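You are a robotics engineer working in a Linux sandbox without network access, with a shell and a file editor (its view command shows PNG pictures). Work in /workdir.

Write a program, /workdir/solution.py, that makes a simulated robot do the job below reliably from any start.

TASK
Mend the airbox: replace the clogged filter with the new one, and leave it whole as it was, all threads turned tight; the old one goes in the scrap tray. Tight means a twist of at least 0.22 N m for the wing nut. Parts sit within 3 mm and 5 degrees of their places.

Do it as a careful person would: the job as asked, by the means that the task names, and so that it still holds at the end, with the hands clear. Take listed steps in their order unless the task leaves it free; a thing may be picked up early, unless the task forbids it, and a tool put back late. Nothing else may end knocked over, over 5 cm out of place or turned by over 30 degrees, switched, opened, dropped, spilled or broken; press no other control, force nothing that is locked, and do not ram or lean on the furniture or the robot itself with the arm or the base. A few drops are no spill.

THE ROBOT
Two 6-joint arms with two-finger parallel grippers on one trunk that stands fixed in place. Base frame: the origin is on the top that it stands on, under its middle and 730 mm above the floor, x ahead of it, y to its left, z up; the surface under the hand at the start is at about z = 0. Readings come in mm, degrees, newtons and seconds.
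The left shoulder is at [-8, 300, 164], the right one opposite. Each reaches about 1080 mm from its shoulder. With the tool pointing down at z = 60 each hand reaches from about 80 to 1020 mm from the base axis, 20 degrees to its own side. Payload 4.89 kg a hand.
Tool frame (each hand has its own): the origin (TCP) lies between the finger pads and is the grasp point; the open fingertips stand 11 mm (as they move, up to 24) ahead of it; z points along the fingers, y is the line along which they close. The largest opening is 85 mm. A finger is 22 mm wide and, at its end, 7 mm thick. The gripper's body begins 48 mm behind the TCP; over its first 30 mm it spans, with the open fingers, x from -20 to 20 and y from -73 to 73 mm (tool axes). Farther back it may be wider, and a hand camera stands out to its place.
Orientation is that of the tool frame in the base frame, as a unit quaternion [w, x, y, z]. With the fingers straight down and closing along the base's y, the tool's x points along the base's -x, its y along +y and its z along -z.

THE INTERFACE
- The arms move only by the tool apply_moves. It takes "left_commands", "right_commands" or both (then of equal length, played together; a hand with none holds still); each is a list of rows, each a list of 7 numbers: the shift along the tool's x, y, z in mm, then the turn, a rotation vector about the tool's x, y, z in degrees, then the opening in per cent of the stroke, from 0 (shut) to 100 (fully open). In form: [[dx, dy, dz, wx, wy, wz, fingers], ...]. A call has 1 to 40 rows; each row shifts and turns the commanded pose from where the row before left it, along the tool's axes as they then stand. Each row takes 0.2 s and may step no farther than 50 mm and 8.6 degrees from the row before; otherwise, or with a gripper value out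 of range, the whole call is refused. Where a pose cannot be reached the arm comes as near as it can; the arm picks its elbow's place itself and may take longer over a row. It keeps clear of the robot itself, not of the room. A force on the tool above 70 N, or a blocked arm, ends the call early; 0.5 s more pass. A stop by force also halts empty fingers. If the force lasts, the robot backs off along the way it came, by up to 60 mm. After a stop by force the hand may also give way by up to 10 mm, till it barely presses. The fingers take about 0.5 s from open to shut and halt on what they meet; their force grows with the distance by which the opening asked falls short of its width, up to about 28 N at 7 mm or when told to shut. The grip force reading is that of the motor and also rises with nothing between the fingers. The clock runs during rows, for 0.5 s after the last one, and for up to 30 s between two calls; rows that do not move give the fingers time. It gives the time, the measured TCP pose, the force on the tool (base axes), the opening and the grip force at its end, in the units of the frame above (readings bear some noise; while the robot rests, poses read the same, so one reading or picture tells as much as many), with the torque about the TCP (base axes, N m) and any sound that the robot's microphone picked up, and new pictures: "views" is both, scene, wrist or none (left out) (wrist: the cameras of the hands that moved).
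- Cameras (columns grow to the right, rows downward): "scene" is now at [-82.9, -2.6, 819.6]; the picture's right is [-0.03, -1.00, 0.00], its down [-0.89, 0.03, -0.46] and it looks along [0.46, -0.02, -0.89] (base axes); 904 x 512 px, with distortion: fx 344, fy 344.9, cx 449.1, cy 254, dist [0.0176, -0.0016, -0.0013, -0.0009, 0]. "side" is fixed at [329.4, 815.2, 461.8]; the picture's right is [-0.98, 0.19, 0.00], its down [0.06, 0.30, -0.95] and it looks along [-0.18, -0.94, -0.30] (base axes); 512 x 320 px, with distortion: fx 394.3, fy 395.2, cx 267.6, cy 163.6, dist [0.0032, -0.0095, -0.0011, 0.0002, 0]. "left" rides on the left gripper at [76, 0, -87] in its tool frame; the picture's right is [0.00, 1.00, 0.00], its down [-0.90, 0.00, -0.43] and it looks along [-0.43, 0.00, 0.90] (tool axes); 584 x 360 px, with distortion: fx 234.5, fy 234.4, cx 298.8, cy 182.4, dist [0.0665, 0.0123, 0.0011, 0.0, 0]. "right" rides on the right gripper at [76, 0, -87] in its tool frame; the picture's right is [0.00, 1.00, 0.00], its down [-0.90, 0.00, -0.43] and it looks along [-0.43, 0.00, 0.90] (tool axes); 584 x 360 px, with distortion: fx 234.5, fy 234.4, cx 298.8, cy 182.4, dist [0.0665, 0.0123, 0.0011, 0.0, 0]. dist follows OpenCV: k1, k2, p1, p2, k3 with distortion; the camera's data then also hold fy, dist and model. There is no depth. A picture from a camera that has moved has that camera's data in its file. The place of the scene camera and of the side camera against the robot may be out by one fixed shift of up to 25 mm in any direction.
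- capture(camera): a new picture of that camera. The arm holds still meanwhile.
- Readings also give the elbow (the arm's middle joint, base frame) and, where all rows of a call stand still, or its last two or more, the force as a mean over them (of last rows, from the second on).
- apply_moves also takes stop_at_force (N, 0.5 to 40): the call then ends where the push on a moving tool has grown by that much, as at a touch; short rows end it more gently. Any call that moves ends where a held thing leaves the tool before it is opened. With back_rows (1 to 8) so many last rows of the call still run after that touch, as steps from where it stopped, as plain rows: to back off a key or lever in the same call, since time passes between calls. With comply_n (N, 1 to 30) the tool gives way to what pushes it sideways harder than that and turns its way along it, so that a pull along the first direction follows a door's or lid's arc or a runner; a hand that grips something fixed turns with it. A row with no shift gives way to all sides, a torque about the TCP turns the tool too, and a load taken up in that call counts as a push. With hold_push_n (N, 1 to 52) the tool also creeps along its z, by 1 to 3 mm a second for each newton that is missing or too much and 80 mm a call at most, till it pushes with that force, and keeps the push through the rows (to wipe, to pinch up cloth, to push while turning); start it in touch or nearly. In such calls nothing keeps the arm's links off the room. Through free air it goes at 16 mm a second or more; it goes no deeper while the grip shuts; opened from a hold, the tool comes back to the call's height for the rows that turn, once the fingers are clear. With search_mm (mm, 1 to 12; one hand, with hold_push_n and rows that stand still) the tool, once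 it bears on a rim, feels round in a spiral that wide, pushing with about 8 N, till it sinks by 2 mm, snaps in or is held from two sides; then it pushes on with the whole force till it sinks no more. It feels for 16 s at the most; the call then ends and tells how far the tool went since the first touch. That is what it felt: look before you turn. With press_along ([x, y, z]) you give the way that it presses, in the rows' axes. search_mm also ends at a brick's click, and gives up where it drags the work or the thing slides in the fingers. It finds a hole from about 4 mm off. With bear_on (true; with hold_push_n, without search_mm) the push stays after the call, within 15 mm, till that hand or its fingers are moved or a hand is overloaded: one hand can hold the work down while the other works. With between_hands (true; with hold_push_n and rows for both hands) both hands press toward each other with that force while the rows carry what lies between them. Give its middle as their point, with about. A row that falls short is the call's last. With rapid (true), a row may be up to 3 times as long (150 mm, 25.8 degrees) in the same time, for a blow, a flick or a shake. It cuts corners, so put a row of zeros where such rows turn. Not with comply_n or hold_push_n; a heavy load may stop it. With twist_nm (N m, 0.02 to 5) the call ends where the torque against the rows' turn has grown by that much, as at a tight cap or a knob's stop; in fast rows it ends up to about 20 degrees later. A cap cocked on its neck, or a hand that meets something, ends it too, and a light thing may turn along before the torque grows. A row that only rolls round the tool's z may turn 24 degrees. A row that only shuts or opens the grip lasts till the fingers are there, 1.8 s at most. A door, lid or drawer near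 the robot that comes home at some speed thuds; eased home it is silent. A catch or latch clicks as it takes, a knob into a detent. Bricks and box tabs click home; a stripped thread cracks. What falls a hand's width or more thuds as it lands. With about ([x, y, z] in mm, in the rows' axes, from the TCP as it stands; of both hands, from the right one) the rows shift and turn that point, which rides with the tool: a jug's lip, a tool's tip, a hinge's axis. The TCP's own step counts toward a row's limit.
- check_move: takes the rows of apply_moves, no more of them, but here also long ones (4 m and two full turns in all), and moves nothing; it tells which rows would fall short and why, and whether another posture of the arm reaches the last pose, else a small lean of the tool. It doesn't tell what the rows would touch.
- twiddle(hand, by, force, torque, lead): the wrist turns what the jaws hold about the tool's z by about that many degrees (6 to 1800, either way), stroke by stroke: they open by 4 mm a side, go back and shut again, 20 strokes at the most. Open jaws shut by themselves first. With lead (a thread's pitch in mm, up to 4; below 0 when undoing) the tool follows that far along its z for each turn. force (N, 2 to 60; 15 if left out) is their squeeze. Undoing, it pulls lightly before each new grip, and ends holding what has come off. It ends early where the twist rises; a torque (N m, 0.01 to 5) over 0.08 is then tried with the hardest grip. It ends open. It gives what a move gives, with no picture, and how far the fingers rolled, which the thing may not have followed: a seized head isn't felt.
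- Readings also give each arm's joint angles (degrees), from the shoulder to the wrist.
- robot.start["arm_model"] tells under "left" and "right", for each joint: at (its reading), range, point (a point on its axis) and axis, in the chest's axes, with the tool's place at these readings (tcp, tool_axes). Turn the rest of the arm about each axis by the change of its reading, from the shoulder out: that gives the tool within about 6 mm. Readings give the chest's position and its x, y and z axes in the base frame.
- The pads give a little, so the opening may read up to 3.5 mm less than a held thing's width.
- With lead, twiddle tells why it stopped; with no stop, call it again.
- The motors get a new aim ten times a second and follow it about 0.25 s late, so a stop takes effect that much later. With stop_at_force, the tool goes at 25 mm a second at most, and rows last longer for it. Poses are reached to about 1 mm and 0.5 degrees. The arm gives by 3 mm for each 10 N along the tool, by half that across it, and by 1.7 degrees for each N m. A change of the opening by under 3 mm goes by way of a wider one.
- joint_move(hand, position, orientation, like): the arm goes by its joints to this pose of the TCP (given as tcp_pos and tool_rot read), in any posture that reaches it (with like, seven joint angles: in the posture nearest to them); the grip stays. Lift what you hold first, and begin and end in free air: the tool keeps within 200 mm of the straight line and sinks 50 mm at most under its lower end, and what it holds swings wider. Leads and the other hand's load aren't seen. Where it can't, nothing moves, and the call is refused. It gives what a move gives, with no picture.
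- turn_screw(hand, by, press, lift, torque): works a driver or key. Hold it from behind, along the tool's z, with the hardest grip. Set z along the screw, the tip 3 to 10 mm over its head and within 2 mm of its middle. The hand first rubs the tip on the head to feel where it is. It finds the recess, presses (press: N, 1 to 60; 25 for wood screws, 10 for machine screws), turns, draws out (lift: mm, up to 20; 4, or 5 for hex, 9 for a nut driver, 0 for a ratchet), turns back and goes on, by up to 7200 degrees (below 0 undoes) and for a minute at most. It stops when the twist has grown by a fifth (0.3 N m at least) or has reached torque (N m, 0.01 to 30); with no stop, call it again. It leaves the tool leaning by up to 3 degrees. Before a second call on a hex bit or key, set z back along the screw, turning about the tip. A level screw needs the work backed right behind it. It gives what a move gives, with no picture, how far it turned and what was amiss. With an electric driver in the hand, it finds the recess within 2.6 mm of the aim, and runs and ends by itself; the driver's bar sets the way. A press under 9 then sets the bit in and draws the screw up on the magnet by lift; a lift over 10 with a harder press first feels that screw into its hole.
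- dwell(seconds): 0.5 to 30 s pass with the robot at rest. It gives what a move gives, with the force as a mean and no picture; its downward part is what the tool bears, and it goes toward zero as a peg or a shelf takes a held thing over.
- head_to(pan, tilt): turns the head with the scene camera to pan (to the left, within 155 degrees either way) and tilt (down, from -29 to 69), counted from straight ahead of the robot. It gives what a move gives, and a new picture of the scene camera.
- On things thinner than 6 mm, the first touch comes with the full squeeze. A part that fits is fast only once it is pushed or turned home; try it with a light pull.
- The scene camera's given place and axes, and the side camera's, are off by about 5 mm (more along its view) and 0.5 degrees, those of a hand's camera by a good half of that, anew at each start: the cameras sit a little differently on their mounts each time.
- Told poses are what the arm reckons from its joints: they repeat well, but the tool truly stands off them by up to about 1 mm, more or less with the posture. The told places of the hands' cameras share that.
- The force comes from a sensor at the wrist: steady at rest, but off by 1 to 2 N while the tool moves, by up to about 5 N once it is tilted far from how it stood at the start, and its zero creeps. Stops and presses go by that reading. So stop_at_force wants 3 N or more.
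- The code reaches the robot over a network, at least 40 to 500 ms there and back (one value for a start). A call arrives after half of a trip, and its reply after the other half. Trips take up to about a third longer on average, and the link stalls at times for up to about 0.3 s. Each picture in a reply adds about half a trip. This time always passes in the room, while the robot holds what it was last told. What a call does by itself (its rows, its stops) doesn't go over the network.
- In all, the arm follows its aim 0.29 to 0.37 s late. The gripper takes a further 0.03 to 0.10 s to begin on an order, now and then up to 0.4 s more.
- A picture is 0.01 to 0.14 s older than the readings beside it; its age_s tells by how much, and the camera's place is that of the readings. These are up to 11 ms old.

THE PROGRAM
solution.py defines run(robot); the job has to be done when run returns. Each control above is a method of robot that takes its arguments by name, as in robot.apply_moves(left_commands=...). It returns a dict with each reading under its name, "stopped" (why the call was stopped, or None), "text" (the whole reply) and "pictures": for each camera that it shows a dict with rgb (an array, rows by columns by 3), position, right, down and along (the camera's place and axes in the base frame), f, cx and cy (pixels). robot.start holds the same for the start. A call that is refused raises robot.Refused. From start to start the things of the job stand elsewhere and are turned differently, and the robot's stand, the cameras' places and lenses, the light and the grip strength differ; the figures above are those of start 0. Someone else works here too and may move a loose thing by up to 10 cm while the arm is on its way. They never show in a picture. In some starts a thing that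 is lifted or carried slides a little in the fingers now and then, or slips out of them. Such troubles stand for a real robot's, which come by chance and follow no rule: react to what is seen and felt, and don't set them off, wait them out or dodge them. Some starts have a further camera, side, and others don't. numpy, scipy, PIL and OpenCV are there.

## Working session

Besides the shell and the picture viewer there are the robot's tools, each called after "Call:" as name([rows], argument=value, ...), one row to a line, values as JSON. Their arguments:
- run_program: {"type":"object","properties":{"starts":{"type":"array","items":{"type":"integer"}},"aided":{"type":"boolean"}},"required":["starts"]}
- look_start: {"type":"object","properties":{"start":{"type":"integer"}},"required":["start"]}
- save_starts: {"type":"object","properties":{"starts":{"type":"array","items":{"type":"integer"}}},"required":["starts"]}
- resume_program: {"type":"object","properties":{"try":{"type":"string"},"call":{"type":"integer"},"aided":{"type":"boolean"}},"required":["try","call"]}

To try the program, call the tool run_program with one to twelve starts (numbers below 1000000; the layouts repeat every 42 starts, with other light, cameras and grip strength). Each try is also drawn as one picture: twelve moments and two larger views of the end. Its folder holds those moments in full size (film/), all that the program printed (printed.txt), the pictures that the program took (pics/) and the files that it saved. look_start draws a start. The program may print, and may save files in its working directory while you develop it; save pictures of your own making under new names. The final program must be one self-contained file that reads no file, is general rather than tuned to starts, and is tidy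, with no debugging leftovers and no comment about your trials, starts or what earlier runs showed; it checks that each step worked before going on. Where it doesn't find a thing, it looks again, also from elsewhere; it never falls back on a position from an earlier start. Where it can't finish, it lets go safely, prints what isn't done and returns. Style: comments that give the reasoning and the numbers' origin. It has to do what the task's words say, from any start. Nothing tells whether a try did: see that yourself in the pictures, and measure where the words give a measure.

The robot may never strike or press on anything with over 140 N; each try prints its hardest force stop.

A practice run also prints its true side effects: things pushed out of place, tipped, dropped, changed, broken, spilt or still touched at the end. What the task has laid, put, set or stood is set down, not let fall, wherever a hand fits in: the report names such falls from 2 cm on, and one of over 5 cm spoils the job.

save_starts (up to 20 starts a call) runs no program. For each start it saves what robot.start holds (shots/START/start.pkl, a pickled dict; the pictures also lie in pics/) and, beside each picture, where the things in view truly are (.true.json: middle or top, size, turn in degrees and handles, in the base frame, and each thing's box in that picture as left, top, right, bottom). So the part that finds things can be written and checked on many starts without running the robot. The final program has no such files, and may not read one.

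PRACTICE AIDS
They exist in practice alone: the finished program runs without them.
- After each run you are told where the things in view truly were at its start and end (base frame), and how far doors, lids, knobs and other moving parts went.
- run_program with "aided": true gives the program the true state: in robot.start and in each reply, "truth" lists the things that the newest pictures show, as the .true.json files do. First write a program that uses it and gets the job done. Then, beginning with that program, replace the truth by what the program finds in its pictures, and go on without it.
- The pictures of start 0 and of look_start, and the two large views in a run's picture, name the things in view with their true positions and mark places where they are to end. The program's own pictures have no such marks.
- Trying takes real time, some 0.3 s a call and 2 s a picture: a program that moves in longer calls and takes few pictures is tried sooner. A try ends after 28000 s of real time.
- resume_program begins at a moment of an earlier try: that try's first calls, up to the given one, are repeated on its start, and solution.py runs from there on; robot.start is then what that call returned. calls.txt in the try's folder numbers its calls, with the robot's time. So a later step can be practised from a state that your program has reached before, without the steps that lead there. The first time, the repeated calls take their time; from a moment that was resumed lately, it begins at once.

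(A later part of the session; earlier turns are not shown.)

```bash
cd /workdir && cat src/c_arm.py src/d_parts.py
```

```text
# ---------------------------------------------------------------------------- moving an arm

STROKE = 85.0                      # the full opening
EMPTY = 1.5                        # the fingers shut farther than this on nothing; a wing is 3.5 thick
CEILING = 450.0                    # at this height the held cover passes over everything on the table
ROOM = 18.0                        # clearance wanted on the way: things are known to about 5 mm
GUARD = 35.0                       # the robot's own guard keeps its links this far apart
ASIDE = [np.zeros(3)] + [size * level(heading) for size in (60, 130) for heading in range(0, 360, 45)]


class Arm:
    """One arm. The robot adds each row to its commanded pose, so that pose is kept as `aim`."""

    def __init__(self, robot, side):
        self.robot, self.side = robot, side
        self.reply = robot.start
        self.aim = self.pose
        self.opening = min(self.width, STROKE)
        self.load = np.zeros((0, 4))        # what it holds, as balls in the tool frame

    def read(self, name):
        return self.reply[f"{self.side}_{name}"]

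    @property
    def pose(self):
        w, x, y, z = self.read("tool_rot")
        return Pose(np.array(self.read("tcp_pos"), float), Rotation.from_quat([x, y, z, w]).as_matrix())

    @property
    def width(self):
        return self.read("grip_width")

    @property
    def force(self):
        return np.array(self.reply.get(f"{self.side}_mean force") or self.read("wrist_force"), float)

    @property
    def twist(self):
        return self.read("moment")[2]

    @property
    def roll(self):
        return -MIRROR[self.side] * self.read("joint angles")[6]

    @property
    def downward(self):
        """In the axes of the next row."""
        return (-UP @ self.aim.R).tolist()

    def commands(self, path):
        percent = min(100.0, 100.0 * self.opening / STROKE)
        rows = [[*(a.R.T @ (b.p - a.p)), *Rotation.from_matrix(a.R.T @ b.R).as_rotvec(degrees=True), percent]
                for a, b in zip([self.aim, *path], path)]
        return {f"{self.side}_commands": np.round(rows, 4).tolist()}

    def accepts(self, path):
        """Whether the robot's own guard would let the arm through these poses."""
        sample = path[::-math.ceil(len(path) / 40)][::-1]
        return "fall short" not in self.robot.check_move(**self.commands(sample))["text"]

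    def follow(self, path, rest=0, **options):
        """Go through the poses, one a row, and rest for some rows. True if nothing stopped it."""
        path = list(path)
        path += [path[-1] if path else self.aim] * rest
        for first in range(0, len(path), 40):
            start, part = self.aim, path[first:first + 40]
            try:
                self.reply = self.robot.apply_moves(**self.commands(part), **options)
            except self.robot.Refused as refusal:
                raise Trouble(f"the robot refused a move: {refusal}") from refusal
            self.aim = part[-1]
            stop, short = self.reply["stopped"] or "", "out of reach" in self.reply["text"]
            if "row's line" in stop:        # the aim was cut back along the straight way
                way = unit(self.aim.p - start.p + 1e-9)
                self.aim = Pose(start.p + way * ((self.pose.p - start.p) @ way), self.aim.R)
            elif stop or short or "hold_push_n" in options:
                self.aim = self.pose
            if "left the tool" in stop or len(self.load) and self.width < EMPTY:
                raise Slipped("it slipped out of the fingers")
            if stop or short and np.linalg.norm(self.aim.p - part[-1].p) > 8:     # a grip can spare that much
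                return False
        return True

    def go(self, path, rest=0):
        if not self.follow(path, rest):
            raise Trouble(f"the {self.side} arm did not get to {np.round(path[-1].p)}")

    def line(self, goal, step):
        """Poses on the straight way from the aim to `goal`."""
        start = self.aim
        count = math.ceil(max(np.linalg.norm(goal.p - start.p) / step, angle_between(start.R, goal.R) / 8.0, 1e-6))
        return [between(start, goal, t) for t in np.arange(1, count + 1) / count]

    def shift(self, goal, step=15.0, rest=0):
        self.go(self.line(goal, step), rest)

    def feel(self, goal, step, force=3.0):
        """Go straight toward `goal` till something is touched. True if it was.

        The stop comes 0.3 s late and the arm gives 3 mm for 10 N, so each mm of `step`
        adds some 5 N to the touch.
        """
        touched = not self.follow(self.line(goal, step), stop_at_force=force)
        if touched and "blocked" in (self.reply["stopped"] or "blocked"):
            raise Trouble(f"the {self.side} arm cannot reach {np.round(goal.p)}")
        return touched

    def settle(self, goal, within=0.45):
        """Shift to `goal` in free air, and see to it that the tool really gets there."""
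        self.shift(goal, rest=1)
        for _ in range(4):
            if (apart(self.pose.p, goal.p) < within and abs(self.pose.p[2] - goal.p[2]) < 1.0
                    and angle_between(self.pose.R, goal.R) < 0.6):
                return
            # Most of the error is a standing offset. The joints stick within 0.7 mm: step off and come back.
            self.aim = between(self.aim, self.pose, 0.7)
            self.follow([backed_off(goal, 1.5), goal], rest=1)

    def set_fingers(self, opening):
        self.opening = opening
        self.follow([], rest=4)             # they take 0.5 s and may start 0.5 s late

    def spin(self, angle, rise=0.0, step=22.5, rest=0, **options):
        """Roll about the vertical, anticlockwise from above, and rise meanwhile."""
        if rise:
            step = min(step, 8.5)           # only a pure roll may take 24 degrees a row
        start, count = self.aim, math.ceil(abs(angle) / step)
        return self.follow([Pose(start.p + rise * t * UP, turn(UP, angle * t) @ start.R)
                            for t in np.arange(1, count + 1) / count], rest, **options)

    def as_obstacle(self, pose=None):
        pose = pose or self.aim
        joints = posture(self.side, pose)
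        chain = np.vstack([base_balls(self.side, joints), *forearm_balls(joints),
                           carried(pose, hand_balls(self.width))])
        return balls(chain + [0, 0, 0, GUARD - ROOM])

    def clearance(self, pose, obstacles, width=None, load=None):
        """The least gap between the arm at `pose` and the obstacles, the table or itself."""
        joints = posture(self.side, pose)
        if not joints.sound or abs(joints.roll) > ROLL_LIMIT + 2:
            return -1000.0
        width = max(self.opening, self.width) if width is None else width
        hand = carried(pose, np.vstack([hand_balls(width), self.load if load is None else load]))
        base, (forearm, wrist) = base_balls(self.side, joints), forearm_balls(joints)
        # Only fingers and load may near the table; the forearm's end reaches 75 mm under the knuckle.
        bulky = np.vstack([wrist, hand[hand[:, 3] > 20], [[*joints.knuckle, 85]]])
        own = gap(np.vstack([wrist, hand]), [balls(base)]) - (GUARD - ROOM)
        return min(gap(np.vstack([base, forearm, wrist, hand]), obstacles), own,
                   3 * (bulky[:, 2] - bulky[:, 3]).min())      # the table's height is known that much better

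    def routes(self, start, goal, obstacles, ceiling=CEILING):
        """The free ways up, across and down, the lowest and most direct first."""
        # A tight start or goal may be as tight on the way from or to it, but nothing more.
        rooms = [min(ROOM, self.clearance(end, obstacles) - 2) for end in (start, goal)]
        if rooms[1] < 0:
            return

        def is_clear(path, room):
            return all(self.clearance(pose, obstacles) >= room for pose in path)

        def climb(end, other, room, height):
            """From one end to the crossing height, after a step aside if something hangs over it."""
            for aside in sorted(ASIDE, key=lambda step: 1.5 * np.linalg.norm(step) + apart(end.p + step, other.p)):
                foot, top = Pose(end.p + aside, end.R), Pose(at_height(end.p + aside, max(end.p[2], height)), end.R)
                path = [end] + self.sweep(end, foot) + self.sweep(foot, top)
                if is_clear(path, room):
                    return path
            return None
        heights = np.arange(min(max(start.p[2], goal.p[2]), ceiling), ceiling + 1, 30.0)
        climbs = {}
        for height, via in sorted(product(heights, ASIDE), key=lambda way: way[0] + np.linalg.norm(way[1])):
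            if height not in climbs:
                climbs[height] = climb(start, goal, rooms[0], height), climb(goal, start, rooms[1], height)
            up, down = climbs[height]
            across = self.sweep(up[-1], down[-1], via) if up and down else None
            if across is not None and is_clear(across, max(min(rooms), 0)):
                yield up[1:] + across + down[-2::-1] or [goal]

    def sweep(self, first, last, bulge=ASIDE[0]):
        """Poses on the way from one pose to another, which may bulge sideways; eased at both ends.

        The last joint's angle is what is blended, so that it never meets its limit.
        """
        length = np.linalg.norm(last.p - first.p) + np.linalg.norm(bulge)
        if np.allclose(first.R, last.R, atol=1e-6):
            return [Pose(first.p + t * (last.p - first.p) + 4 * t * (1 - t) * bulge, first.R)
                    for t in eased(math.ceil(length / 28.0 - 1e-3))]
        rolls = posture(self.side, first).roll, posture(self.side, last).roll
        count = math.ceil(length / 28.0 + 1e-3)
        while True:
            path = [rolled_to(self.side, first.p + t * (last.p - first.p) + 4 * t * (1 - t) * bulge,
                              unit(first.R[:, 2] + t * (last.R[:, 2] - first.R[:, 2])),
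                              rolls[0] + t * (rolls[1] - rolls[0])) for t in eased(count)]
            worst = max(angle_between(a.R, b.R) for a, b in zip([first, *path], path))
            if worst < 8.4:
                return path
            if count > 80:
                return None
            count = math.ceil(count * worst / 8.3)

    def try_travel(self, goal, obstacles, then=()):
        """Take the first free way that the robot would go, and on through the poses in `then`."""
        for path in islice(self.routes(self.aim, goal, obstacles), 4):
            if self.accepts(path + list(then)):
                self.go(path)
                return True
        return False

    def travel(self, goal, obstacles):
        if not self.try_travel(goal, obstacles):
            raise Trouble(f"the {self.side} arm has no free way to {np.round(goal.p)}")

    def folded(self, heading):
        """Bolt upright, camera inward: nothing then stands out much farther than the shoulder does."""
        p = SHOULDER[self.side] + 100 * level(heading) + TOOL_OFFSET * level(heading + 90 * MIRROR[self.side])
        return rolled_to(self.side, at_height(p, 725.0), -UP, 0.0)




# ---------------------------------------------------------------------------- the loose parts

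PAD = 11.0                         # half a finger's width

FALLEN, OVERTURNED = 40.0, 125.0   # tilts: it no longer rocks back onto its foot; its foot faces up

# A way to pinch a part: the headings and leans that the hand may have against it, the part's width there,
# how high over its foot the fingertips end, how far past its axis if they come from the side, and how far
# beside that axis they meet.
Pinch = namedtuple("Pinch", "yaws leans width tip_z past beside", defaults=[0.0])
ANYHOW = Pinch(range(0, 360, 15), (-12, 0, 12, 24, 45), 2 * NUT_R, 3.5, 0.0)     # only to move the nut, however it lies


class Part:
    """Its frame has the origin under its foot, z along its axis and, for the nut, x along the wings."""

    def __init__(self, name, shape, radius, height, seat_z, roof, pinches, rests, lean=None):
        self.name, self.shape, self.radius, self.height = name, shape, radius, height
        self.pinch, self.fallen_pinch, self.overturned_pinch = pinches
        # It comes to rest at certain tilts about its x axis, each with yaws that look different.
        self.attitudes = [turn(UP, yaw) @ turn(level(0), tilt) for tilt, yaws in rests for yaw in yaws]
        self.seat_z = seat_z       # of its foot, in the whole airbox
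        self.roof = roof           # how far up inside it the stud meets its hole
        self.lean = lean           # the hand's lean that its next step wants, if any
        self.pose = None           # where it stands; None while it is held or not found
        self.misses = 0            # how often things went wrong since it was last gripped

    def pinch_at(self, pose):
        tilt = tilt_of(pose)
        return self.pinch if tilt < FALLEN else self.fallen_pinch if tilt < OVERTURNED else self.overturned_pinch

    def obstacle(self):
        return drum(self.pose, self.radius, self.height)

    def outline(self):
        """Balls that fill it, in its own frame."""
        size = min(9.0, self.height / 2)
        return np.array([[*((self.radius - size + 2) * level(h) + z * UP), size]
                         for h in range(0, 360, 45) for z in np.linspace(size, self.height - size, 3)])


def pinch_pose(pinch, yaw, lean):
    """The tool in the part's frame. The more it leans, the more it grips with the pads' low corners."""
    R = pointing_down(yaw, lean)
    share, sine = min(1.0, abs(lean) / 45.0), math.sin(math.radians(lean))
    corner = (pinch.tip_z + PAD * (1 - share) * abs(sine)) * UP - pinch.past * share * sine * level(yaw)
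    return Pose(corner - R @ [math.copysign(PAD * share, lean), pinch.beside, fingertip(pinch.width)], R)


def new_parts():
    """Nut, cover, clogged filter and new filter."""
    slight, any_lean = range(-24, 25, 12), range(-120, 121, 15)
    hub = Pinch((0, 180), slight, 12.4, 2.5, 3.0)
    wing_tips = Pinch((90, 270), (-90,), 2 * NUT_R, -3.5, 0.7)     # the pads' rear corners stay 2 mm over the table
    boss = Pinch(range(0, 360, 45), slight, 2 * BOSS_R, COVER_H - BOSS_H + 1, 7.0)     # square to its facets
    rim = Pinch(range(0, 360, 15), (-135, 135), WALL, -3.0, 22.0, COVER_R - WALL)      # one finger goes 12 mm into it
    cap = Pinch(range(0, 360, 15), slight, 2 * FILTER_R, FILTER_H - 30, 9.0)
    caps = cap, cap._replace(leans=any_lean), cap._replace(leans=[lean for lean in any_lean if abs(lean) >= 45])
    rolling = [(0, [0]), (90, range(0, 360, 30)), (180, [0])]
    return (Part("wing nut", nut_shape(), NUT_R, NUT_H, COVER_TOP, 0.0, (hub, wing_tips, wing_tips),
                 [(0, range(0, 180, 20)), (112, range(0, 360, 20))], 0),
            Part("cover", cover_shape(), COVER_R, COVER_H, SEAT_Z, 78.0, (boss, boss._replace(leans=range(-90, 91, 15)), rim),
                 rolling + [(142, range(0, 360, 30))]),
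            Part("clogged filter", filter_shape(BROWN, BLACK), FILTER_R, FILTER_H, SEAT_Z, 64.5, caps, rolling, 12),
            Part("new filter", filter_shape(ORANGE, YELLOW), FILTER_R, FILTER_H, SEAT_Z, 64.5, caps, rolling))
```

```bash
cd /workdir && cat src/e_eyes.py
```

```text
# ---------------------------------------------------------------------------- seeing

# ln(R/G), ln(B/G) of the table; a little too red, so that the search for it passes the walls' colour by.
TABLE_TINT = np.array([0.30, -0.17])

# Each colour's range of ln(R/G), ln(B/G) and ln(brightness), all less the table's own.
RANGES = {RED: [(0.28, 2.0), (0.14, 0.6), (-3, 1)], ORANGE: [(0.4, 1.5), (-1.0, -0.16), (-3, 1)],
          YELLOW: [(-0.1, 0.25), (-1.2, -0.22), (-3, 1)], BROWN: [(0.04, 0.12), (0.05, 0.11), (-1.2, 0.15)],
          BLACK: [(-0.25, -0.06), (0.03, 0.2), (-4, -0.45)], BLUE: [(-0.8, -0.36), (0.38, 0.8), (-1.2, 0.4)],
          PAPER: [(-0.2, -0.09), (0.06, 0.14), (0.1, 1.5)], TABLE: [(-0.02, 0.02), (-0.02, 0.02), (-0.6, 0.3)],
          METAL: [(-0.25, -0.07), (0.07, 0.25), (-1.0, 1.5)], HOLLOW: [(-0.25, 0.4), (-1.2, 0.2), (-4, -0.1)]}
FRINGE = np.float32([0.03, 0.03, 0.12])    # how softly the ranges end
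GRAIN = 4.0                                # the squared slope that a picture's noise alone gives


def camera_pose(picture):
    return Pose(np.array(picture["position"]), np.column_stack([picture[name] for name in ("right", "down", "along")]))


def sample(image, u, v):
    if not u.size:
        return np.zeros(u.shape + image.shape[2:])
    return cv2.remap(image, u.reshape(-1, u.shape[-1]), v.reshape(-1, v.shape[-1]),
                     cv2.INTER_LINEAR).reshape(u.shape + image.shape[2:])


class View:
    """One picture from a hand's camera, which truly sits `offset` (tool axes) off its told place."""

    def __init__(self, picture, tool, width, offset, links, page, table):
        self.picture, self.tool, self.offset = picture, tool, offset
        self.axes = camera_pose(picture).R
        rgb = picture["rgb"].astype(np.float32)
        self.open = np.float32(~self.hidden_by(self.fingers(width)))
        self.blocked, self.page = self.hidden_by(self.discs(links)), self.hidden_by(page)
        logs = np.log(cv2.GaussianBlur(rgb, (0, 0), 0.8) + 6)
        tint = np.dstack([logs[..., 0] - logs[..., 1], logs[..., 2] - logs[..., 1], logs.mean(axis=2)])
        self.table = self.table_colour(tint[self.open > 0][::7], table)
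        self.tint = tint - self.table
        self.slopes = [self.structure(rgb, blur) for blur in (1.0, 2.5)]
        self.maps = {}

    @property
    def position(self):
        return self.picture["position"] + self.tool.R @ self.offset

    def project(self, P):
        x, y, z = np.moveaxis((P - self.position).astype(np.float32) @ self.axes.astype(np.float32), -1, 0)
        z = np.maximum(z, 0.4 * np.hypot(x, y) + 1e-3)      # what is behind the camera lands far outside
        x, y = x / z, y / z
        k1, k2, p1, p2, k3 = map(float, self.picture["dist"])
        rr = np.minimum(x * x + y * y, 2.5)
        gain = 1 + rr * (k1 + rr * (k2 + rr * k3)) + 2 * (p1 * y + p2 * x)
        return (float(self.picture["cx"]) + float(self.picture["f"]) * (x * gain + p2 * rr),
                float(self.picture["cy"]) + float(self.picture["fy"]) * (y * gain + p1 * rr))

    def hidden_by(self, solids):
        """Where in the picture there is one of these convex solids, each given by points."""
        mask = np.zeros(self.picture["rgb"].shape[:2], np.uint8)
        for points in solids:
            cv2.fillConvexPoly(mask, cv2.convexHull(np.column_stack(self.project(points)).astype(np.int32)), 1)
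        return mask > 0

    def fingers(self, width):
        """The pads, their links and the gripper's body."""
        tip, inner = fingertip(width), width / 2 - 0.5
        pad = [*product((-12, 12), (inner, inner + 9), (tip + 1, tip - 38))]
        link = [*product((-14, 9), (inner + 3, inner + 24), (tip - 34,)), *product((-20, 15), (inner, 75), (-55,))]
        body = [*product((-30, 20), (0, 75), (-53, -80))]
        return [self.tool.p + np.multiply(corners, [1, s, 1]) @ self.tool.R.T
                for corners in (pad, link, body) for s in (1, -1)]

    def discs(self, chain):
        """The outlines of those balls that are before the camera."""
        ring = np.array([level(h) for h in range(0, 360, 30)])
        return [ball[:3] + ball[3] * Rotation.align_vectors([ray], [UP])[0].apply(ring)
                for ball, ray in zip(chain, chain[:, :3] - self.position) if unit(ray) @ self.axes[:, 2] > 0.4]

    @staticmethod
    def table_colour(tints, colour):
        """The common colour next to the one expected."""
        for reach in (0.05, 0.035, 0.025, 0.02, 0.02, 0.02, 0.02, 0.02):
            weights = np.exp(-0.5 * np.sum((tints[:, :2] - colour[:2]) ** 2, axis=1) / reach ** 2) + 1e-12
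            colour = weights @ tints / weights.sum()
        return colour.astype(np.float32)

    @staticmethod
    def structure(rgb, blur):
        """The products of the slopes in u and v, summed over the colours."""
        smooth = blur * cv2.GaussianBlur(rgb, (0, 0), blur)
        du, dv = np.gradient(smooth, axis=1), np.gradient(smooth, axis=0)
        return np.dstack([(du * du).sum(axis=2), (du * dv).sum(axis=2), (dv * dv).sum(axis=2)])

    def likeness(self, colour):
        low, high = np.float32(RANGES[colour]).T
        return np.exp(-0.5 * (((self.tint - np.clip(self.tint, low, high)) / FRINGE) ** 2).sum(axis=2))

    def evidence(self, colour):
        """From -1 (not this colour) to 1; 0 behind the hand."""
        if colour not in self.maps:
            like = self.likeness(colour)
            if colour == PAPER:            # the carpet is as white, but has no red drawings on it
                red = self.likeness(RED)
                near = [cv2.dilate(cv2.blur(x, (5, 5)), np.ones((81, 81), np.uint8)) for x in (like, red)]
                like = np.maximum(like, red) * near[0] * near[1]
            self.maps[colour] = np.where(self.blocked, like, 2 * like - 1) * self.open
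            if colour == METAL:            # leaflet, robot and carpet are as pale; only the carpet is that wide
                wide = cv2.dilate(cv2.erode(like, np.ones((35, 35), np.uint8)), np.ones((49, 49), np.uint8))
                self.maps[colour][self.page | self.blocked | (wide > 0.5)] = 0
        return self.maps[colour]

    def coverage(self, shape, p, R, count):
        """For each of many poses, how well the shape's colours are there and end with it, up to 1."""
        spots, normals, colours = shape.spots[:count], shape.normals[:count], shape.colours[:count]
        rays = np.einsum("si,sij->sj", self.position - p, R)[:, None] - spots
        cosines = np.einsum("sni,ni->sn", rays, normals) / np.linalg.norm(rays, axis=2)
        facing, grazing = np.maximum(cosines, 0), np.maximum(1 - np.abs(cosines) / 0.6, 0)
        shown = np.minimum(facing.mean(axis=1) / 0.22, 1)      # a sheet seen edge-on tells little
        if METAL in colours:               # its upright faces only mirror what it stands on
            facing = facing * np.clip(1.5 * R[:, 2] @ normals.T, 0.1, 1)

        def mean_evidence(points, weights, least):
            u, v = self.project(p[:, None] + points @ R.transpose(0, 2, 1))
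            seen = np.zeros(u.shape)
            for colour in set(colours):
                own = colours == colour
                seen[:, own] = sample(self.evidence(colour), u[:, own], v[:, own])
            return (weights * np.maximum(seen, least)).sum(axis=1) / (weights.sum(axis=1) + 0.01)
        # A wider patch of the same colour would also fill a halo just outside the outline.
        halo = spots + normals * shape.size / 7
        return 1.25 * shown * (mean_evidence(spots, facing, -1) - 0.7 * mean_evidence(halo, grazing, 0))

    def contour(self, shape, pose):
        """The shape's edges that show from here: places (own frame), normals and lengths in the picture."""
        rays = (self.position - pose.p) @ pose.R - shape.edges
        fronts = (np.einsum("nki,ni->nk", shape.flanks, rays) > 0).sum(axis=1)
        shown = shape.ridge & (fronts == 1) | shape.crease & (fronts == 2)
        ends = shape.edges[shown] + np.multiply.outer([-0.5, 0.5], shape.spans[shown])
        u, v = self.project(pose.p + ends @ pose.R.T)
        du, dv = u[1] - u[0], v[1] - v[0]
        length = np.hypot(du, dv) + 1e-6
        return shape.edges[shown], -dv / length, du / length, length * sample(self.open, u, v).min(axis=0)

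    def sharpness(self, contour, p, R, blur):
        """For poses near the contour's, the mean of ln(slope across its edges / slope along them)."""
        edges, a, b, weights = contour
        if not weights.any():
            return np.zeros(len(p))
        slopes = sample(self.slopes[blur], *self.project(p[:, None] + edges @ R.transpose(0, 2, 1)))
        across = np.einsum("snk,kn->sn", slopes, [a * a, 2 * a * b, b * b])
        along = slopes[..., 0] + slopes[..., 2] - across
        return 0.5 * np.log((across + GRAIN) / (along + GRAIN)) @ weights / (weights.sum() + 20)

    def outline_score(self, shape, pose):
        return self.sharpness(self.contour(shape, pose), pose.p[None], pose.R[None], 0)[0]


def coverage(shape, views, p, R, count=150):
    """A view that shows the thing counts in full; one that doesn't may be blocked, and counts less."""
    scores = np.array([view.coverage(shape, p, R, count) for view in views])
    return np.where(scores > 0, scores, 0.3 * scores).sum(axis=0)


def refine(shape, views, pose, spread, rounds, fine, frame=None, caution=0.0):
    """Improve a pose by the cross-entropy method: by the colours, or if `fine` by the edges.

    `spread` tells how unsure are the shift and the turn in `frame` (base axes at the shape's
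    middle if left out) and, if it goes on, the camera's offset. `caution` is what a change by
    the spread costs. Gives the pose and the change of that offset.
    """
    spread = np.pad(np.array(spread, float), (0, 9 - len(spread)))
    rng, mean, root = np.random.default_rng(0), np.zeros(9), np.diag(spread)
    pivot, axes = frame or (shape.middle_at(pose), np.eye(3))

    def poses(trials):
        turns = Rotation.from_rotvec(trials[:, 3:6] @ axes.T, degrees=True).as_matrix()
        return pivot + trials[:, :3] @ axes.T + turns @ (pose.p - pivot), turns @ pose.R
    for done in range(rounds):
        steps = np.vstack([np.zeros(9), rng.standard_normal((47, 9)) @ root])
        trials = mean + steps
        p, R = poses(trials)
        early = done < rounds // 3
        score = -caution * np.sum((trials / (spread + 1e-9)) ** 2, axis=1)
        if early or not fine:
            score += coverage(shape, views, p, R)
        for view in views if fine else ():
            shifted = p - trials[:, 6:] @ view.tool.R.T
            score += view.sharpness(view.contour(shape, Pose(shifted[0], R[0])), shifted, R, int(early))
        elite = steps[np.argsort(-score)[:8]]
        mean = mean + elite.mean(axis=0)
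        root = np.linalg.qr(np.vstack([math.sqrt(0.4) * root, math.sqrt(0.6 / 8) * elite]), mode="r")
    p, R = poses(mean[None])
    return Pose(p[0], R[0]), mean[6:]


def certainty(shape, views, pose):
    """Colours times edges, summed over the views: about 1 for each that shows it well."""
    total = 0.0
    for view in views:
        colours = view.coverage(shape, pose.p[None], pose.R[None], 300)[0]
        total += colours * (max(view.outline_score(shape, pose), 0.0) if colours > 0 else 0.15)
    return total


def grid(middle, reach, step):
    """Points on the table within `reach`."""
    ticks = np.arange(-(reach // step), reach // step + 1) * step
    points = np.array([(x, y, 0.0) for x, y in product(ticks, ticks) if math.hypot(x, y) <= reach])
    return points + at_height(middle, 0)


def locate(shape, views, middles, attitudes, spread, tries=6):
    """The best (certainty, pose) that starts with the shape's middle at one of these places.

    `attitudes` are (axes, height to add). The likeliest few, no two alike, are refined.
    """
    guesses = []
    for R, height in attitudes:
        p = middles + height * UP - R @ shape.middle
        for count, keep in ((30, 100), (200, 20)):
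            scores = coverage(shape, views, p, np.broadcast_to(R, (len(p), 3, 3)), count)
            best = np.argsort(-scores)[:keep]
            p, scores = p[best], scores[best]
        guesses += [(score, Pose(place, R)) for score, place in zip(scores, p)]
    chosen = []
    for _, pose in sorted(guesses, key=lambda guess: -guess[0]):
        twins = [other for other in chosen
                 if np.linalg.norm(shape.middle_at(pose) - shape.middle_at(other)) < shape.size / 2]
        if len(chosen) < tries and len(twins) < tries // 2 and all(angle_between(pose.R, other.R) > 40 for other in twins):
            chosen.append(pose)
    found = []
    for pose in chosen:
        rough, _ = refine(shape, views, pose, spread, 9, fine=False)
        pose, _ = refine(shape, views, rough, 0.7 * np.array(spread), 21, fine=True)
        found.append((certainty(shape, views, pose), pose))
    return max(found, key=lambda item: item[0])


def squared_up(pose, yaw):
    """A round part's pose with its x axis at this yaw, or if it lies, with its y axis level."""
    z = pose.R[:, 2]
    y = unit(np.cross(z, level(yaw)) if abs(z[2]) > 0.9 else np.cross(UP, z))
    return Pose(pose.p, np.column_stack([np.cross(y, z), y, z]))


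def end_for_end(pose):
    return compose(pose, Pose(FILTER_H * UP, turn(level(0), 180)))


def right_way_round(shape, views, pose):
    """A filter's outline is the same end for end, but its top is closed and its foot a ring round a hollow."""
    rings = np.array([[r * level(h) for h in range(0, 360, 15)] for r in (9.5, 21.5)])
    for view, z in product(views if HOLLOW in shape.colours else (), (0.0, FILTER_H)):
        end = pose.p + z * pose.R[:, 2]
        u, v = view.project(end + rings @ pose.R.T)
        if unit(view.position - end) @ unit(end - shape.middle_at(pose)) > 0.4 and sample(view.open, u, v).mean() > 0.8:
            inner, outer = np.median(sample(view.tint, u, v), axis=1)
            closed = np.linalg.norm(inner - outer) < 0.35      # under 0.15 on the top, over 0.7 on the foot
            return pose if closed == (z > 0) else end_for_end(pose)
    return pose


class Eyes:
    """Finds the things with the hands' cameras, whose places are known far better than the others'."""

    def __init__(self, robot, arms):
        self.robot, self.arms = robot, arms
        pictures = robot.start["pictures"]
        self.mounts = {arm.side: compose(inverse(camera_pose(pictures[arm.side])), arm.pose) for arm in arms}
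        self.offsets = {arm.side: np.zeros(3) for arm in arms}
        self.page = []                     # the leaflet's points, once it is found
        self.table_tint = TABLE_TINT
        self.overview = [self.view(arm, pictures[arm.side]) for arm in arms]     # the views of the whole table

    def view(self, arm, picture):
        """The tool's pose is taken from the camera's: the arm may have crept since its last reading."""
        links = [MAST] + [base_balls(each.side, posture(each.side, each.aim)) for each in self.arms]
        tool = compose(camera_pose(picture), self.mounts[arm.side])
        return View(picture, tool, arm.width, self.offsets[arm.side], np.vstack(links), self.page, self.table_tint)

    def look(self, arm):
        return self.view(arm, self.robot.capture(camera=arm.side)["pictures"][arm.side])

    def find_standing(self, shape, z, least, yaws=(0,)):
        """Where on the whole table a thing stands, by the overview; None if that is less sure than `least`."""
        step = min(shape.size / 5, 40)
        spread = (step / 2, step / 2, 0, 0, 0, (yaws[-1] - yaws[0]) / len(yaws) / 2)
        attitudes = [(turn(UP, yaw), z + shape.middle[2]) for yaw in yaws]
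        sure, pose = locate(shape, self.overview, grid((150, 0), 680, step), attitudes, spread)
        return pose if sure > least else None

    def find_leaflet(self):
        """None if it does not show well, which it does from anywhere before the robot."""
        shape = leaflet_shape()
        pose = self.find_standing(shape, 0.0, 1.4, range(0, 360, 20))
        if pose:
            self.page = [pose.p + (shape.middle + 1.03 * (shape.edges - shape.middle)) @ pose.R.T]
        return pose

    def find_stud(self, cover, nut, views):
        """The nut's pose, exactly, from views at opposite rolls. These also tell how the camera sits and sees."""
        self.table_tint = np.median([view.table for view in views], axis=0)
        pose, _ = refine(cover.shape, views, cover.pose, (6, 6), 9, fine=False)
        for size in (2.5, 1.0):
            pose, change = refine(cover.shape, views, pose, (size, size, 0, 0, 0, 0, size, size, size), 30,
                                  fine=True, caution=0.002)
            views[0].offset += change      # all views of that camera share this array
        nuts = [upright(pose.p, COVER_TOP, yaw) for yaw in range(0, 180, 3)]     # it mirrors the red: go by its edges
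        edges = [np.mean([view.outline_score(nut.shape, each) for view in views]) for each in nuts]
        if max(edges) < 0.4 or certainty(cover.shape, views, pose) < 0.2 * len(views):     # half of what is usual
            raise Trouble("cover and wing nut are not where they seemed to be")
        return nuts[np.argmax(edges)]

    def find_table(self):
        """The least and the greatest x and y of the table top, on which the robot stands square."""
        points = np.array([[(x, y, 0.0) for x in range(-800, 801, 10)] for y in range(-800, 801, 10)])
        votes = sum(sample(view.likeness(TABLE) * view.open, *view.project(points)) > 0.7 for view in self.overview)
        bare = points[cv2.morphologyEx(np.uint8(votes > 1), cv2.MORPH_OPEN, np.ones((7, 7), np.uint8)) > 0, :2]
        if not len(bare):
            raise Trouble("the table does not show")
        return bare.min(axis=0), bare.max(axis=0)

    def find_fallen(self, part, views, places, stud, hint):
        """(certainty, pose) of a part that rests at one of these places, on the airbox, or as `hint` has it."""
        shape, step = part.shape, part.shape.size / 6
        attitudes = [(R, shape.rest_height(R)) for R in part.attitudes]
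        found = [locate(shape, views, places, attitudes, (step / 2, step / 2, 0, 0, 0, 8), 10),
                 (certainty(shape, views, hint), hint)]
        if min(apart(place, stud) for place in places) < 2 * step:
            perches = np.vstack([grid(stud, 16, 4) + z * UP for z in np.arange(part.seat_z, STUD_TOP + 5, 4.0)])
            found.append(locate(shape, views, perches, [(R, z) for R, z in attitudes if R[2, 2] > 0.9],
                                (2, 2, 2, 3, 3, 8)))
        sure, pose = max(found, key=lambda item: item[0])
        propped = pose
        for size in (2.0, 1.0):
            spread = np.repeat([size, math.degrees(2 * size / shape.size)], 3)
            propped, _ = refine(shape, views, propped, spread, 24, fine=True, caution=0.004)
        # Left free to tilt, the small nut fits up to a third better even where it lies flat.
        if certainty(shape, views, propped) > (1.35 if METAL in shape.colours else 1.0) * sure:
            sure, pose = certainty(shape, views, propped), propped
        return sure, right_way_round(shape, views, pose)

    def find_again(self, part, view, on_stud):
        """(certainty, pose) of a part that may sit higher on the stud, or have been pushed along the table."""
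        shape, before = part.shape, part.pose
        middle, step = shape.middle_at(before), shape.size / 8
        turns = range(-80, 81, 20) if METAL in shape.colours or tilt_of(before) > 8 else [0]
        spread = (1, 1, 8) if on_stud else (step / 2, step / 2, 0, 0, 0, 8 * (len(turns) > 1))
        pose, _ = refine(shape, [view], before, np.multiply(spread, 0.6), 24, fine=True, caution=0.002)
        sure = certainty(shape, [view], pose)
        if METAL in shape.colours:         # it may mirror the table; its edges still give over 0.7, bare table 0.2
            sure = max(sure, view.outline_score(shape, pose) - 0.35)
        found = [(sure + 0.1, pose)]       # a tie goes to the old place
        if not on_stud:                    # it is pushed by 100 mm at most
            found.append(locate(shape, [view], grid(middle, 110, step),
                                [(turn(UP, yaw) @ before.R, middle[2]) for yaw in turns], spread, 8))
        sure, pose = max(found, key=lambda item: item[0])
        return sure, right_way_round(shape, [view], pose)

    def in_hand(self, part, view, grip):
        """(certainty, grip) of a held part: it can slide and swivel along the pads, but not across."""
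        tool, found = view.tool, []
        for slide in (0.0, 6.0, 14.0, -8.0):
            pose = raised(compose(tool, grip), -slide)
            pose, _ = refine(part.shape, [view], pose, (1.2, 0.6, 3, 0, 3), 39, fine=True,
                             frame=backed_off(tool, -12), caution=0.01)
            seen = compose(inverse(tool), pose)
            found.append((certainty(part.shape, [view], pose) - 0.004 * abs(slide), Pose(np.where([1, 0, 1], seen.p, grip.p), seen.R)))
        return max(found, key=lambda item: item[0])
```

```bash
cd /workdir && sed -n 1,330p src/f_job.py
```

```text
# ---------------------------------------------------------------------------- the job

HOVER = 55.0                       # from this far back the hand looks at a part before it takes it
OVER_STUD = STUD_TOP + 22          # a part may hang 12 mm lower than it did and still pass over it
AROUND_WINGS = 2 * NUT_R + 9        # the opening at which the fingers can swing round the nut
SLANT = 63.0                       # the most that the hand leans from the vertical
AWKWARD = 30.0                     # what a grip that cannot stand a fallen part up is marked down by, in mm of room
STANDING = upright((0, 0))
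SEEN = 0.3                         # the least certainty of one close view: a good one gives 0.5 to 1.2
TIGHT = 0.42                       # N m: about twice the 0.22 asked, as the reading is good to 0.05


class Job:
    def __init__(self, robot):
        self.arms = [Arm(robot, side) for side in MIRROR]
        self.arm = self.idle = None
        self.eyes = Eyes(robot, self.arms)
        self.parts = self.nut, self.cover, self.old, self.new = new_parts()
        self.stud = self.tray = self.leaflet = self.table = None
        self.grip = None           # the held part's pose in the tool frame
        self.taken_as = None       # and its axes before it was taken
        self.laid_at = []          # where fallen parts were laid down for a better grip
        self.cover_yaw = 0.0
        self.rear = None           # the x behind which the elbow must not swing

    def steps(self):
        return [("find the airbox and the tray", self.survey),
                ("take the wing nut off", lambda: self.bring(self.nut, self.set_aside)),
                ("take the cover off", lambda: self.bring(self.cover, self.set_aside)),
                ("put the clogged filter in the tray", lambda: self.bring(self.old, self.scrap)),
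                ("fit the new filter", lambda: self.bring(self.new, self.fit)),
                ("fit the cover", lambda: self.bring(self.cover, self.fit)),
                ("screw the wing nut on tight", lambda: self.bring(self.nut, self.screw_on))]

    # ---- the room

    @property
    def plate(self):
        """The airbox's base; its x runs toward the tray, on whose side the bracket stands."""
        return upright(self.stud, 0.0, heading_of(self.tray.p - self.stud))

    def on_ground(self, places):
        """These places on what lies under them: the table, the airbox's base or the tray's floor."""
        heights = [np.where(box(foot, size)(places * [1, 1, 0] + UP) < 0, z, 0.0)
                   for foot, size, z in ((self.plate, PLATE_SIZE, PLATE_SIZE[2]), (self.tray, TRAY_SIZE, TRAY_FLOOR))]
        return np.column_stack([places[:, :2], sum(heights)])

    def obstacles(self, *without):
        found = [balls(MAST), self.idle.as_obstacle(), lambda P: P[:, 0] - self.rear]
        if "airbox" not in without:        # the bracket with its pipe, the dish and the stud
            found += [box(compose(self.plate, upright((24, 0))), (86, 68, 72)),
                      drum(upright(self.stud, 62), 48, 22), drum(upright(self.stud), 3, STUD_TOP)]
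        found += [part.obstacle() for part in self.parts if part.pose and part not in without]
        found.append((walls if "tray" in without else box)(self.tray, TRAY_SIZE))
        if self.leaflet:
            found.append(lectern(self.leaflet))
        return found

    def on_stud(self, part):
        return apart(part.pose.p, self.stud) < 12 and part.pose.p[2] > part.seat_z - 6

    def stack(self):
        return [part for part in self.parts if part.pose and self.on_stud(part)]

    def over_stud(self, z, roll):
        return rolled_to(self.arm.side, at_height(self.stud, z), -UP, roll)

    def free_spots(self, part, radii, toward):
        """Places on the table round the airbox: those with room, far from its edges and near `toward` first."""
        spots = np.array([at_height(self.stud, 0) + r * level(h) for r in radii for h in range(0, 360, 10)])
        feet = [drum(upright(foot), 170, 200) for foot in SHOULDER.values()]
        plate = box(self.plate, PLATE_SIZE)
        free = np.min([obstacle(spots + 10 * UP) for obstacle in [*self.obstacles(), plate, *feet]], axis=0)
        inland = np.minimum(spots[:, :2] - self.table[0], self.table[1] - spots[:, :2]).min(axis=1)
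        merit = (np.minimum(free - part.radius, 60) + 0.4 * np.minimum(inland, 200)
                 - 0.15 * np.linalg.norm(spots - at_height(toward, 0), axis=1))
        in_sight = spots[:, 0] > 90        # the cameras see little behind the shoulders
        usable = (free > part.radius) & (inland > part.radius + 20) & in_sight
        return spots[usable][np.argsort(-merit[usable])]

    def survey(self):
        """Both hands look round from over the table; then one arm makes way and the other finds the stud."""
        eyes = self.eyes
        for x, rolls in ((340, (-100, 80)), (320, (160, -20)), (440, (-100, 80))):
            for arm in sorted(self.arms, key=lambda arm: abs(arm.aim.p[1])):
                others = [balls(MAST)] + [other.as_obstacle() for other in self.arms if other is not arm]
                m = MIRROR[arm.side]
                for roll in rolls:
                    arm.travel(rolled_to(arm.side, np.array([x, -230 * m, 480]), -UP, roll * m), others)
                    eyes.overview.append(eyes.look(arm))
            airbox = eyes.find_standing(self.cover.shape, SEAT_Z, 0.5)
            self.tray = eyes.find_standing(tray_shape(), 0.0, 1.0, range(0, 180, 45))
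            if airbox and self.tray:
                break
        else:
            raise Trouble("they are nowhere to be seen")
        self.stud, self.leaflet = airbox.p, eyes.find_leaflet()
        self.stack_up(0.0)
        self.arm, self.idle = self.arms if self.tray.p[1] > self.stud[1] else self.arms[::-1]
        self.limit_backswing()
        heading = posture(self.idle.side, self.idle.aim).heading
        self.idle.travel(self.idle.folded(heading), [balls(MAST), self.arm.as_obstacle()])
        self.make_way()
        views = self.look_twice(self.stud, 300) + self.look_twice(self.stud, 215)
        if not views:
            raise Trouble("the airbox is out of reach")
        nut = eyes.find_stud(self.cover, self.nut, views)
        self.stud, self.cover_yaw = nut.p, heading_of(nut.R[:, 0])
        self.stack_up(self.cover_yaw)
        eyes.overview += views
        self.leaflet, self.table = self.leaflet or eyes.find_leaflet(), eyes.find_table()
        self.new.pose = eyes.find_standing(self.new.shape, 0.0, 0.5)

    def limit_backswing(self):
        """A wall or post may stand unseen behind the robot, so the elbow gets only the room that it needs.

        It swings farthest back over the tray; leaning the hand outward there saves 60 mm.
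        """
        side = self.arm.side
        leant = pointing_down(heading_of(self.tray.p - SHOULDER[side]), self.old.lean)
        chain = base_balls(side, posture(side, Pose(at_height(self.tray.p, 130), leant)))
        self.rear = min((chain[:, 0] - chain[:, 3]).min(), -150) - ROOM - 8     # the shoulder itself needs 150

    def stack_up(self, yaw):
        for part in (self.nut, self.cover, self.old):
            part.pose = upright(self.stud, part.seat_z, yaw)

    def make_way(self, part=None):
        """Turn the folded arm, no farther than the airbox and this part need, and not into the leaflet."""
        idle, sense = self.idle, MIRROR[self.idle.side]
        start = posture(idle.side, idle.aim).heading
        airbox = [drum(upright(self.stud), 135, 330), drum(upright(self.stud), 85, 600)]

        def leaflet_gap(heading):
            return min(ROOM, idle.clearance(idle.folded(heading), [lectern(self.leaflet)], 0.0)) if self.leaflet else ROOM

        def merit(heading):
            room = idle.clearance(idle.folded(heading), airbox, 0.0) - 4
            if part:
                in_the_way = [idle.as_obstacle(idle.folded(heading))]
                room = min([room] + [m for m, _ in self.grasps(part, part.pose, in_the_way)[:1]])
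            return min(room, ROOM + 6) - 0.04 * abs(heading - start)
        outward = [h for h in sense * np.arange(0, -151, -15.0)
                   if min(map(leaflet_gap, np.linspace(start, h, 12))) > leaflet_gap(start) - 2]
        best = max([start, *outward], key=merit)
        if best != start:
            idle.follow([idle.folded(h) for h in np.linspace(start, best, int(abs(best - start) / 6) + 2)[1:]])

    # ---- looking for a part

    def look_twice(self, xy, height):
        """Two views from over a place, at opposite rolls and as near as there is room for; or none."""
        arm, obstacles = self.arm, self.obstacles()
        arm.opening = STROKE
        offsets = sorted((aside + rise * UP for aside in ASIDE for rise in np.arange(0, CEILING - height, 40)),
                         key=lambda offset: np.linalg.norm(offset * [1.5, 1.5, 1]))
        pairs = ([rolled_to(arm.side, at_height(xy, height) + offset, -UP, r)
                  for r in sorted((roll, roll - 180), key=lambda r: abs(r - arm.roll))]
                 for offset, roll in product(offsets, (90, 45, 135, 10)))
        roomy = (pair for pair in pairs if all(arm.clearance(pose, obstacles) > ROOM / 2 for pose in pair))
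        for pair in islice(roomy, 6):
            views = [self.eyes.look(arm) for pose in pair if arm.try_travel(pose, obstacles)]
            if len(views) == 2:
                return views
        return []

    def look_closely(self, part, pose):
        """Check a part's rough pose from near by, and keep the exact one. True if it is there."""
        middle = part.shape.middle_at(pose)
        part.pose = pose
        views, part.pose = self.look_twice(middle, middle[2] + part.radius + 60), None
        if not views:
            return False
        places = self.on_ground(grid(middle, part.radius, part.radius / 4))
        sure, pose = self.eyes.find_fallen(part, views, places, self.stud, pose)
        if sure < 1.5 * SEEN:
            return False
        if tilt_of(pose) < 10:             # then it stands, and most likely on the stud or on the table
            middle, z = part.shape.middle_at(pose), pose.p[2]
            threaded = apart(middle, self.stud) < 5 and z > part.seat_z - 6
            pose = upright(self.stud if threaded else middle, z * (z > 2.5), heading_of(pose.R[:, 0]))
        part.pose = pose
        return True

    def search(self, part, last_seen):
        """Look for a lost part: where it was last seen, then all round the airbox and the tray."""
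        ring = [self.stud + r * level(h) for r, step in ((150, 90), (330, 45)) for h in range(0, 360, step)]
        refuted = []
        for station in [last_seen.p, self.tray.p, *(spot for spot in ring if spot[0] > 0)]:
            views = self.look_twice(station, 250)
            for _ in range(2 if views else 0):
                places = self.on_ground(grid(station, 200, part.shape.size / 6))
                for wrong in refuted:
                    places = places[np.hypot(*(places - wrong)[:, :2].T) > part.radius]
                sure, pose = self.eyes.find_fallen(part, views, places, self.stud, upright(self.stud, part.seat_z))
                if sure < 0.7 * SEEN:
                    break
                if self.look_closely(part, pose):
                    if part is not self.nut:
                        part.pose = squared_up(part.pose, heading_of(last_seen.R[:, 0]))
                    return
                refuted.append(part.shape.middle_at(pose))
        raise Trouble("it is nowhere to be seen")

    def has_moved(self, part, slack=0.0):
        """Look whether the part is where it is thought to be."""
        before, on_stud = part.pose, self.on_stud(part)
        sure, pose = self.eyes.find_again(part, self.eyes.look(self.arm), on_stud)
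        if sure < SEEN:
            if part.misses > 1:            # each search has found it again, so it is only hidden from here
                return False
            raise Trouble("it is no longer there")
        if part is not self.nut:
            before, pose = (squared_up(each, heading_of(before.R[:, 0])) for each in (before, pose))
        shift = np.linalg.norm(part.shape.middle_at(pose) - part.shape.middle_at(before))
        # One view places a standing part to 1.5 mm; the nut, a fallen part or a height on the stud only to 3.5 mm.
        rough = on_stud or part is self.nut or tilt_of(before) > 8
        if shift < (4.0 if rough else 2.0) + slack and angle_between(pose.R, before.R) < 8 + slack:
            return False
        part.pose = pose
        if part is self.nut and not self.look_closely(part, pose):
            raise Trouble("it is no longer there")
        return True

    # ---- taking and carrying

    def bring(self, part, finish):
        """Take the part and finish with it; if that goes wrong, see where it is now and begin anew."""
        last_seen = upright(self.stud)
        for _ in range(20):
            if part.pose is None:
                self.search(part, last_seen)
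            try:
                self.take(part)
                return finish(part)
            except Trouble as trouble:
                print(f"{part.name}: {trouble}")
                part.misses += 1
                last_seen = self.let_go(part)
        raise Trouble(f"the {part.name} could not be handled")

    def let_go(self, part):
        """Get the hand empty and clear; what it still holds is set down. Tells where the part was last."""
        arm = self.arm
        if self.grip and arm.width > EMPTY:
            with suppress(Trouble):
                self.lift(part)
                self.set_aside(part)
                return part.pose
        if self.grip and arm.width > EMPTY:
            with suppress(Trouble):
                arm.feel(raised(arm.aim, -arm.aim.p[2]), 2.0)
        last_seen = part.pose or (self.held_at() if self.grip else arm.aim)
        self.hold(part, None)
        arm.set_fingers(min(STROKE, arm.width + 22))
        if arm.aim.p[2] < 230 and arm.accepts([backed_off(arm.aim, HOVER + 20)]):
            arm.follow(arm.line(backed_off(arm.aim, HOVER), 5.0), stop_at_force=8.0)
        return last_seen

    def grasps(self, part, pose, obstacles, pinch=None):
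        """(merit, tool pose) for a part at `pose`, the best first: with room, little lean and a slack wrist."""
        arm, pinch, found = self.arm, pinch or part.pinch_at(pose), []
        for yaw, lean in product(pinch.yaws, pinch.leans):
            tool = compose(pose, pinch_pose(pinch, yaw, lean))
            joints, slant = posture(arm.side, tool), 180 - tilt_of(tool)
            if joints.sound and slant < SLANT and abs(tool.R[2, 1]) < 0.3 + 0.4 * (pose.p[2] > 70):
                cost = 0.02 * abs(joints.roll) + 0.3 * max(abs(lean), slant)
                if tilt_of(pose) > FALLEN:         # with other leans, wrist or camera would meet the table
                    cost += AWKWARD * (part is not self.nut and not -60 <= lean <= 30)     # as it is stood up
                elif part.lean is not None:
                    cost += 3 * abs(lean - part.lean)
                found.append((cost, tool))
        # A large fallen part may lean on something, and the model's balls are some 6 mm larger than the hand.
        least, ranked = 3 if part is self.nut else -6 * (tilt_of(pose) > 8), []
        for cost, tool in sorted(found, key=lambda item: item[0]):
            if sum(merit > ROOM + 8 - cost for merit, _ in ranked) >= 4:
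                break
            room = min(arm.clearance(backed_off(tool, d), obstacles, pinch.width + 24) for d in (0, HOVER))
            ranked.append((min(room, ROOM + 8) - cost - 1000 * (room < least), tool))
        return sorted(ranked, key=lambda item: -item[0])

    def ways(self, part):
        """(pinch, poses to try it at): the proper one and, as the part may lie hemmed in, one just to move it."""
        pose = part.pose
        proper = part.pinch_at(pose), [pose]
        if part is self.nut and not self.on_stud(part):
            spare = ANYHOW, [upright(p, p[2]) for p in self.on_ground(grid(part.shape.middle_at(pose), 7, 7))]
        elif part is self.nut or tilt_of(pose) < FALLEN:
            return [proper]
        else:
            spare = part.overturned_pinch, [pose if part is self.cover else end_for_end(pose)]
        return [spare, proper] if part.misses > 2 else [proper, spare]

    def approach(self, part, stack):
        """Bring the open hand over the part. Gives the pinch and the tool pose that grips it."""
        arm, obstacles = self.arm, self.obstacles(part, *stack, "tray")
        for pinch, poses in self.ways(part):
            arm.opening = min(STROKE, pinch.width + 24)
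            options = [option for pose in poses for option in self.grasps(part, pose, obstacles, pinch)]
            for merit, tool in sorted(options, key=lambda option: -option[0])[:8]:
                if merit > -500 and arm.try_travel(backed_off(tool, HOVER), self.obstacles(), [tool, raised(tool, 40)]):
                    return pinch, tool
        raise Trouble("there is no way to it")

    def take(self, part):
        if part is self.nut and self.on_stud(part) and tilt_of(part.pose) < 10:
            return self.unscrew()
        arm = self.arm
        for slack in 0.5 * np.arange(8):       # so that views which disagree do not send the hand to and fro
            self.make_way(part)
            stack = self.stack() if self.on_stud(part) else []
            pinch, tool = self.approach(part, stack)
            if not stack and self.has_moved(part, slack):
                continue
            arm.settle(backed_off(tool, 32))
            if arm.feel(tool, 4.0, 5.0):
                raise Trouble("the fingers met something on their way down")
            if not stack and self.has_moved(part, slack):
                arm.shift(backed_off(arm.aim, HOVER))
                continue
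            arm.settle(tool)
            self.close_on(part, pinch)
            self.lift(part)
            return self.regard(part)
        raise Trouble("it does not keep still")

    def close_on(self, part, pinch):
        arm = self.arm
```

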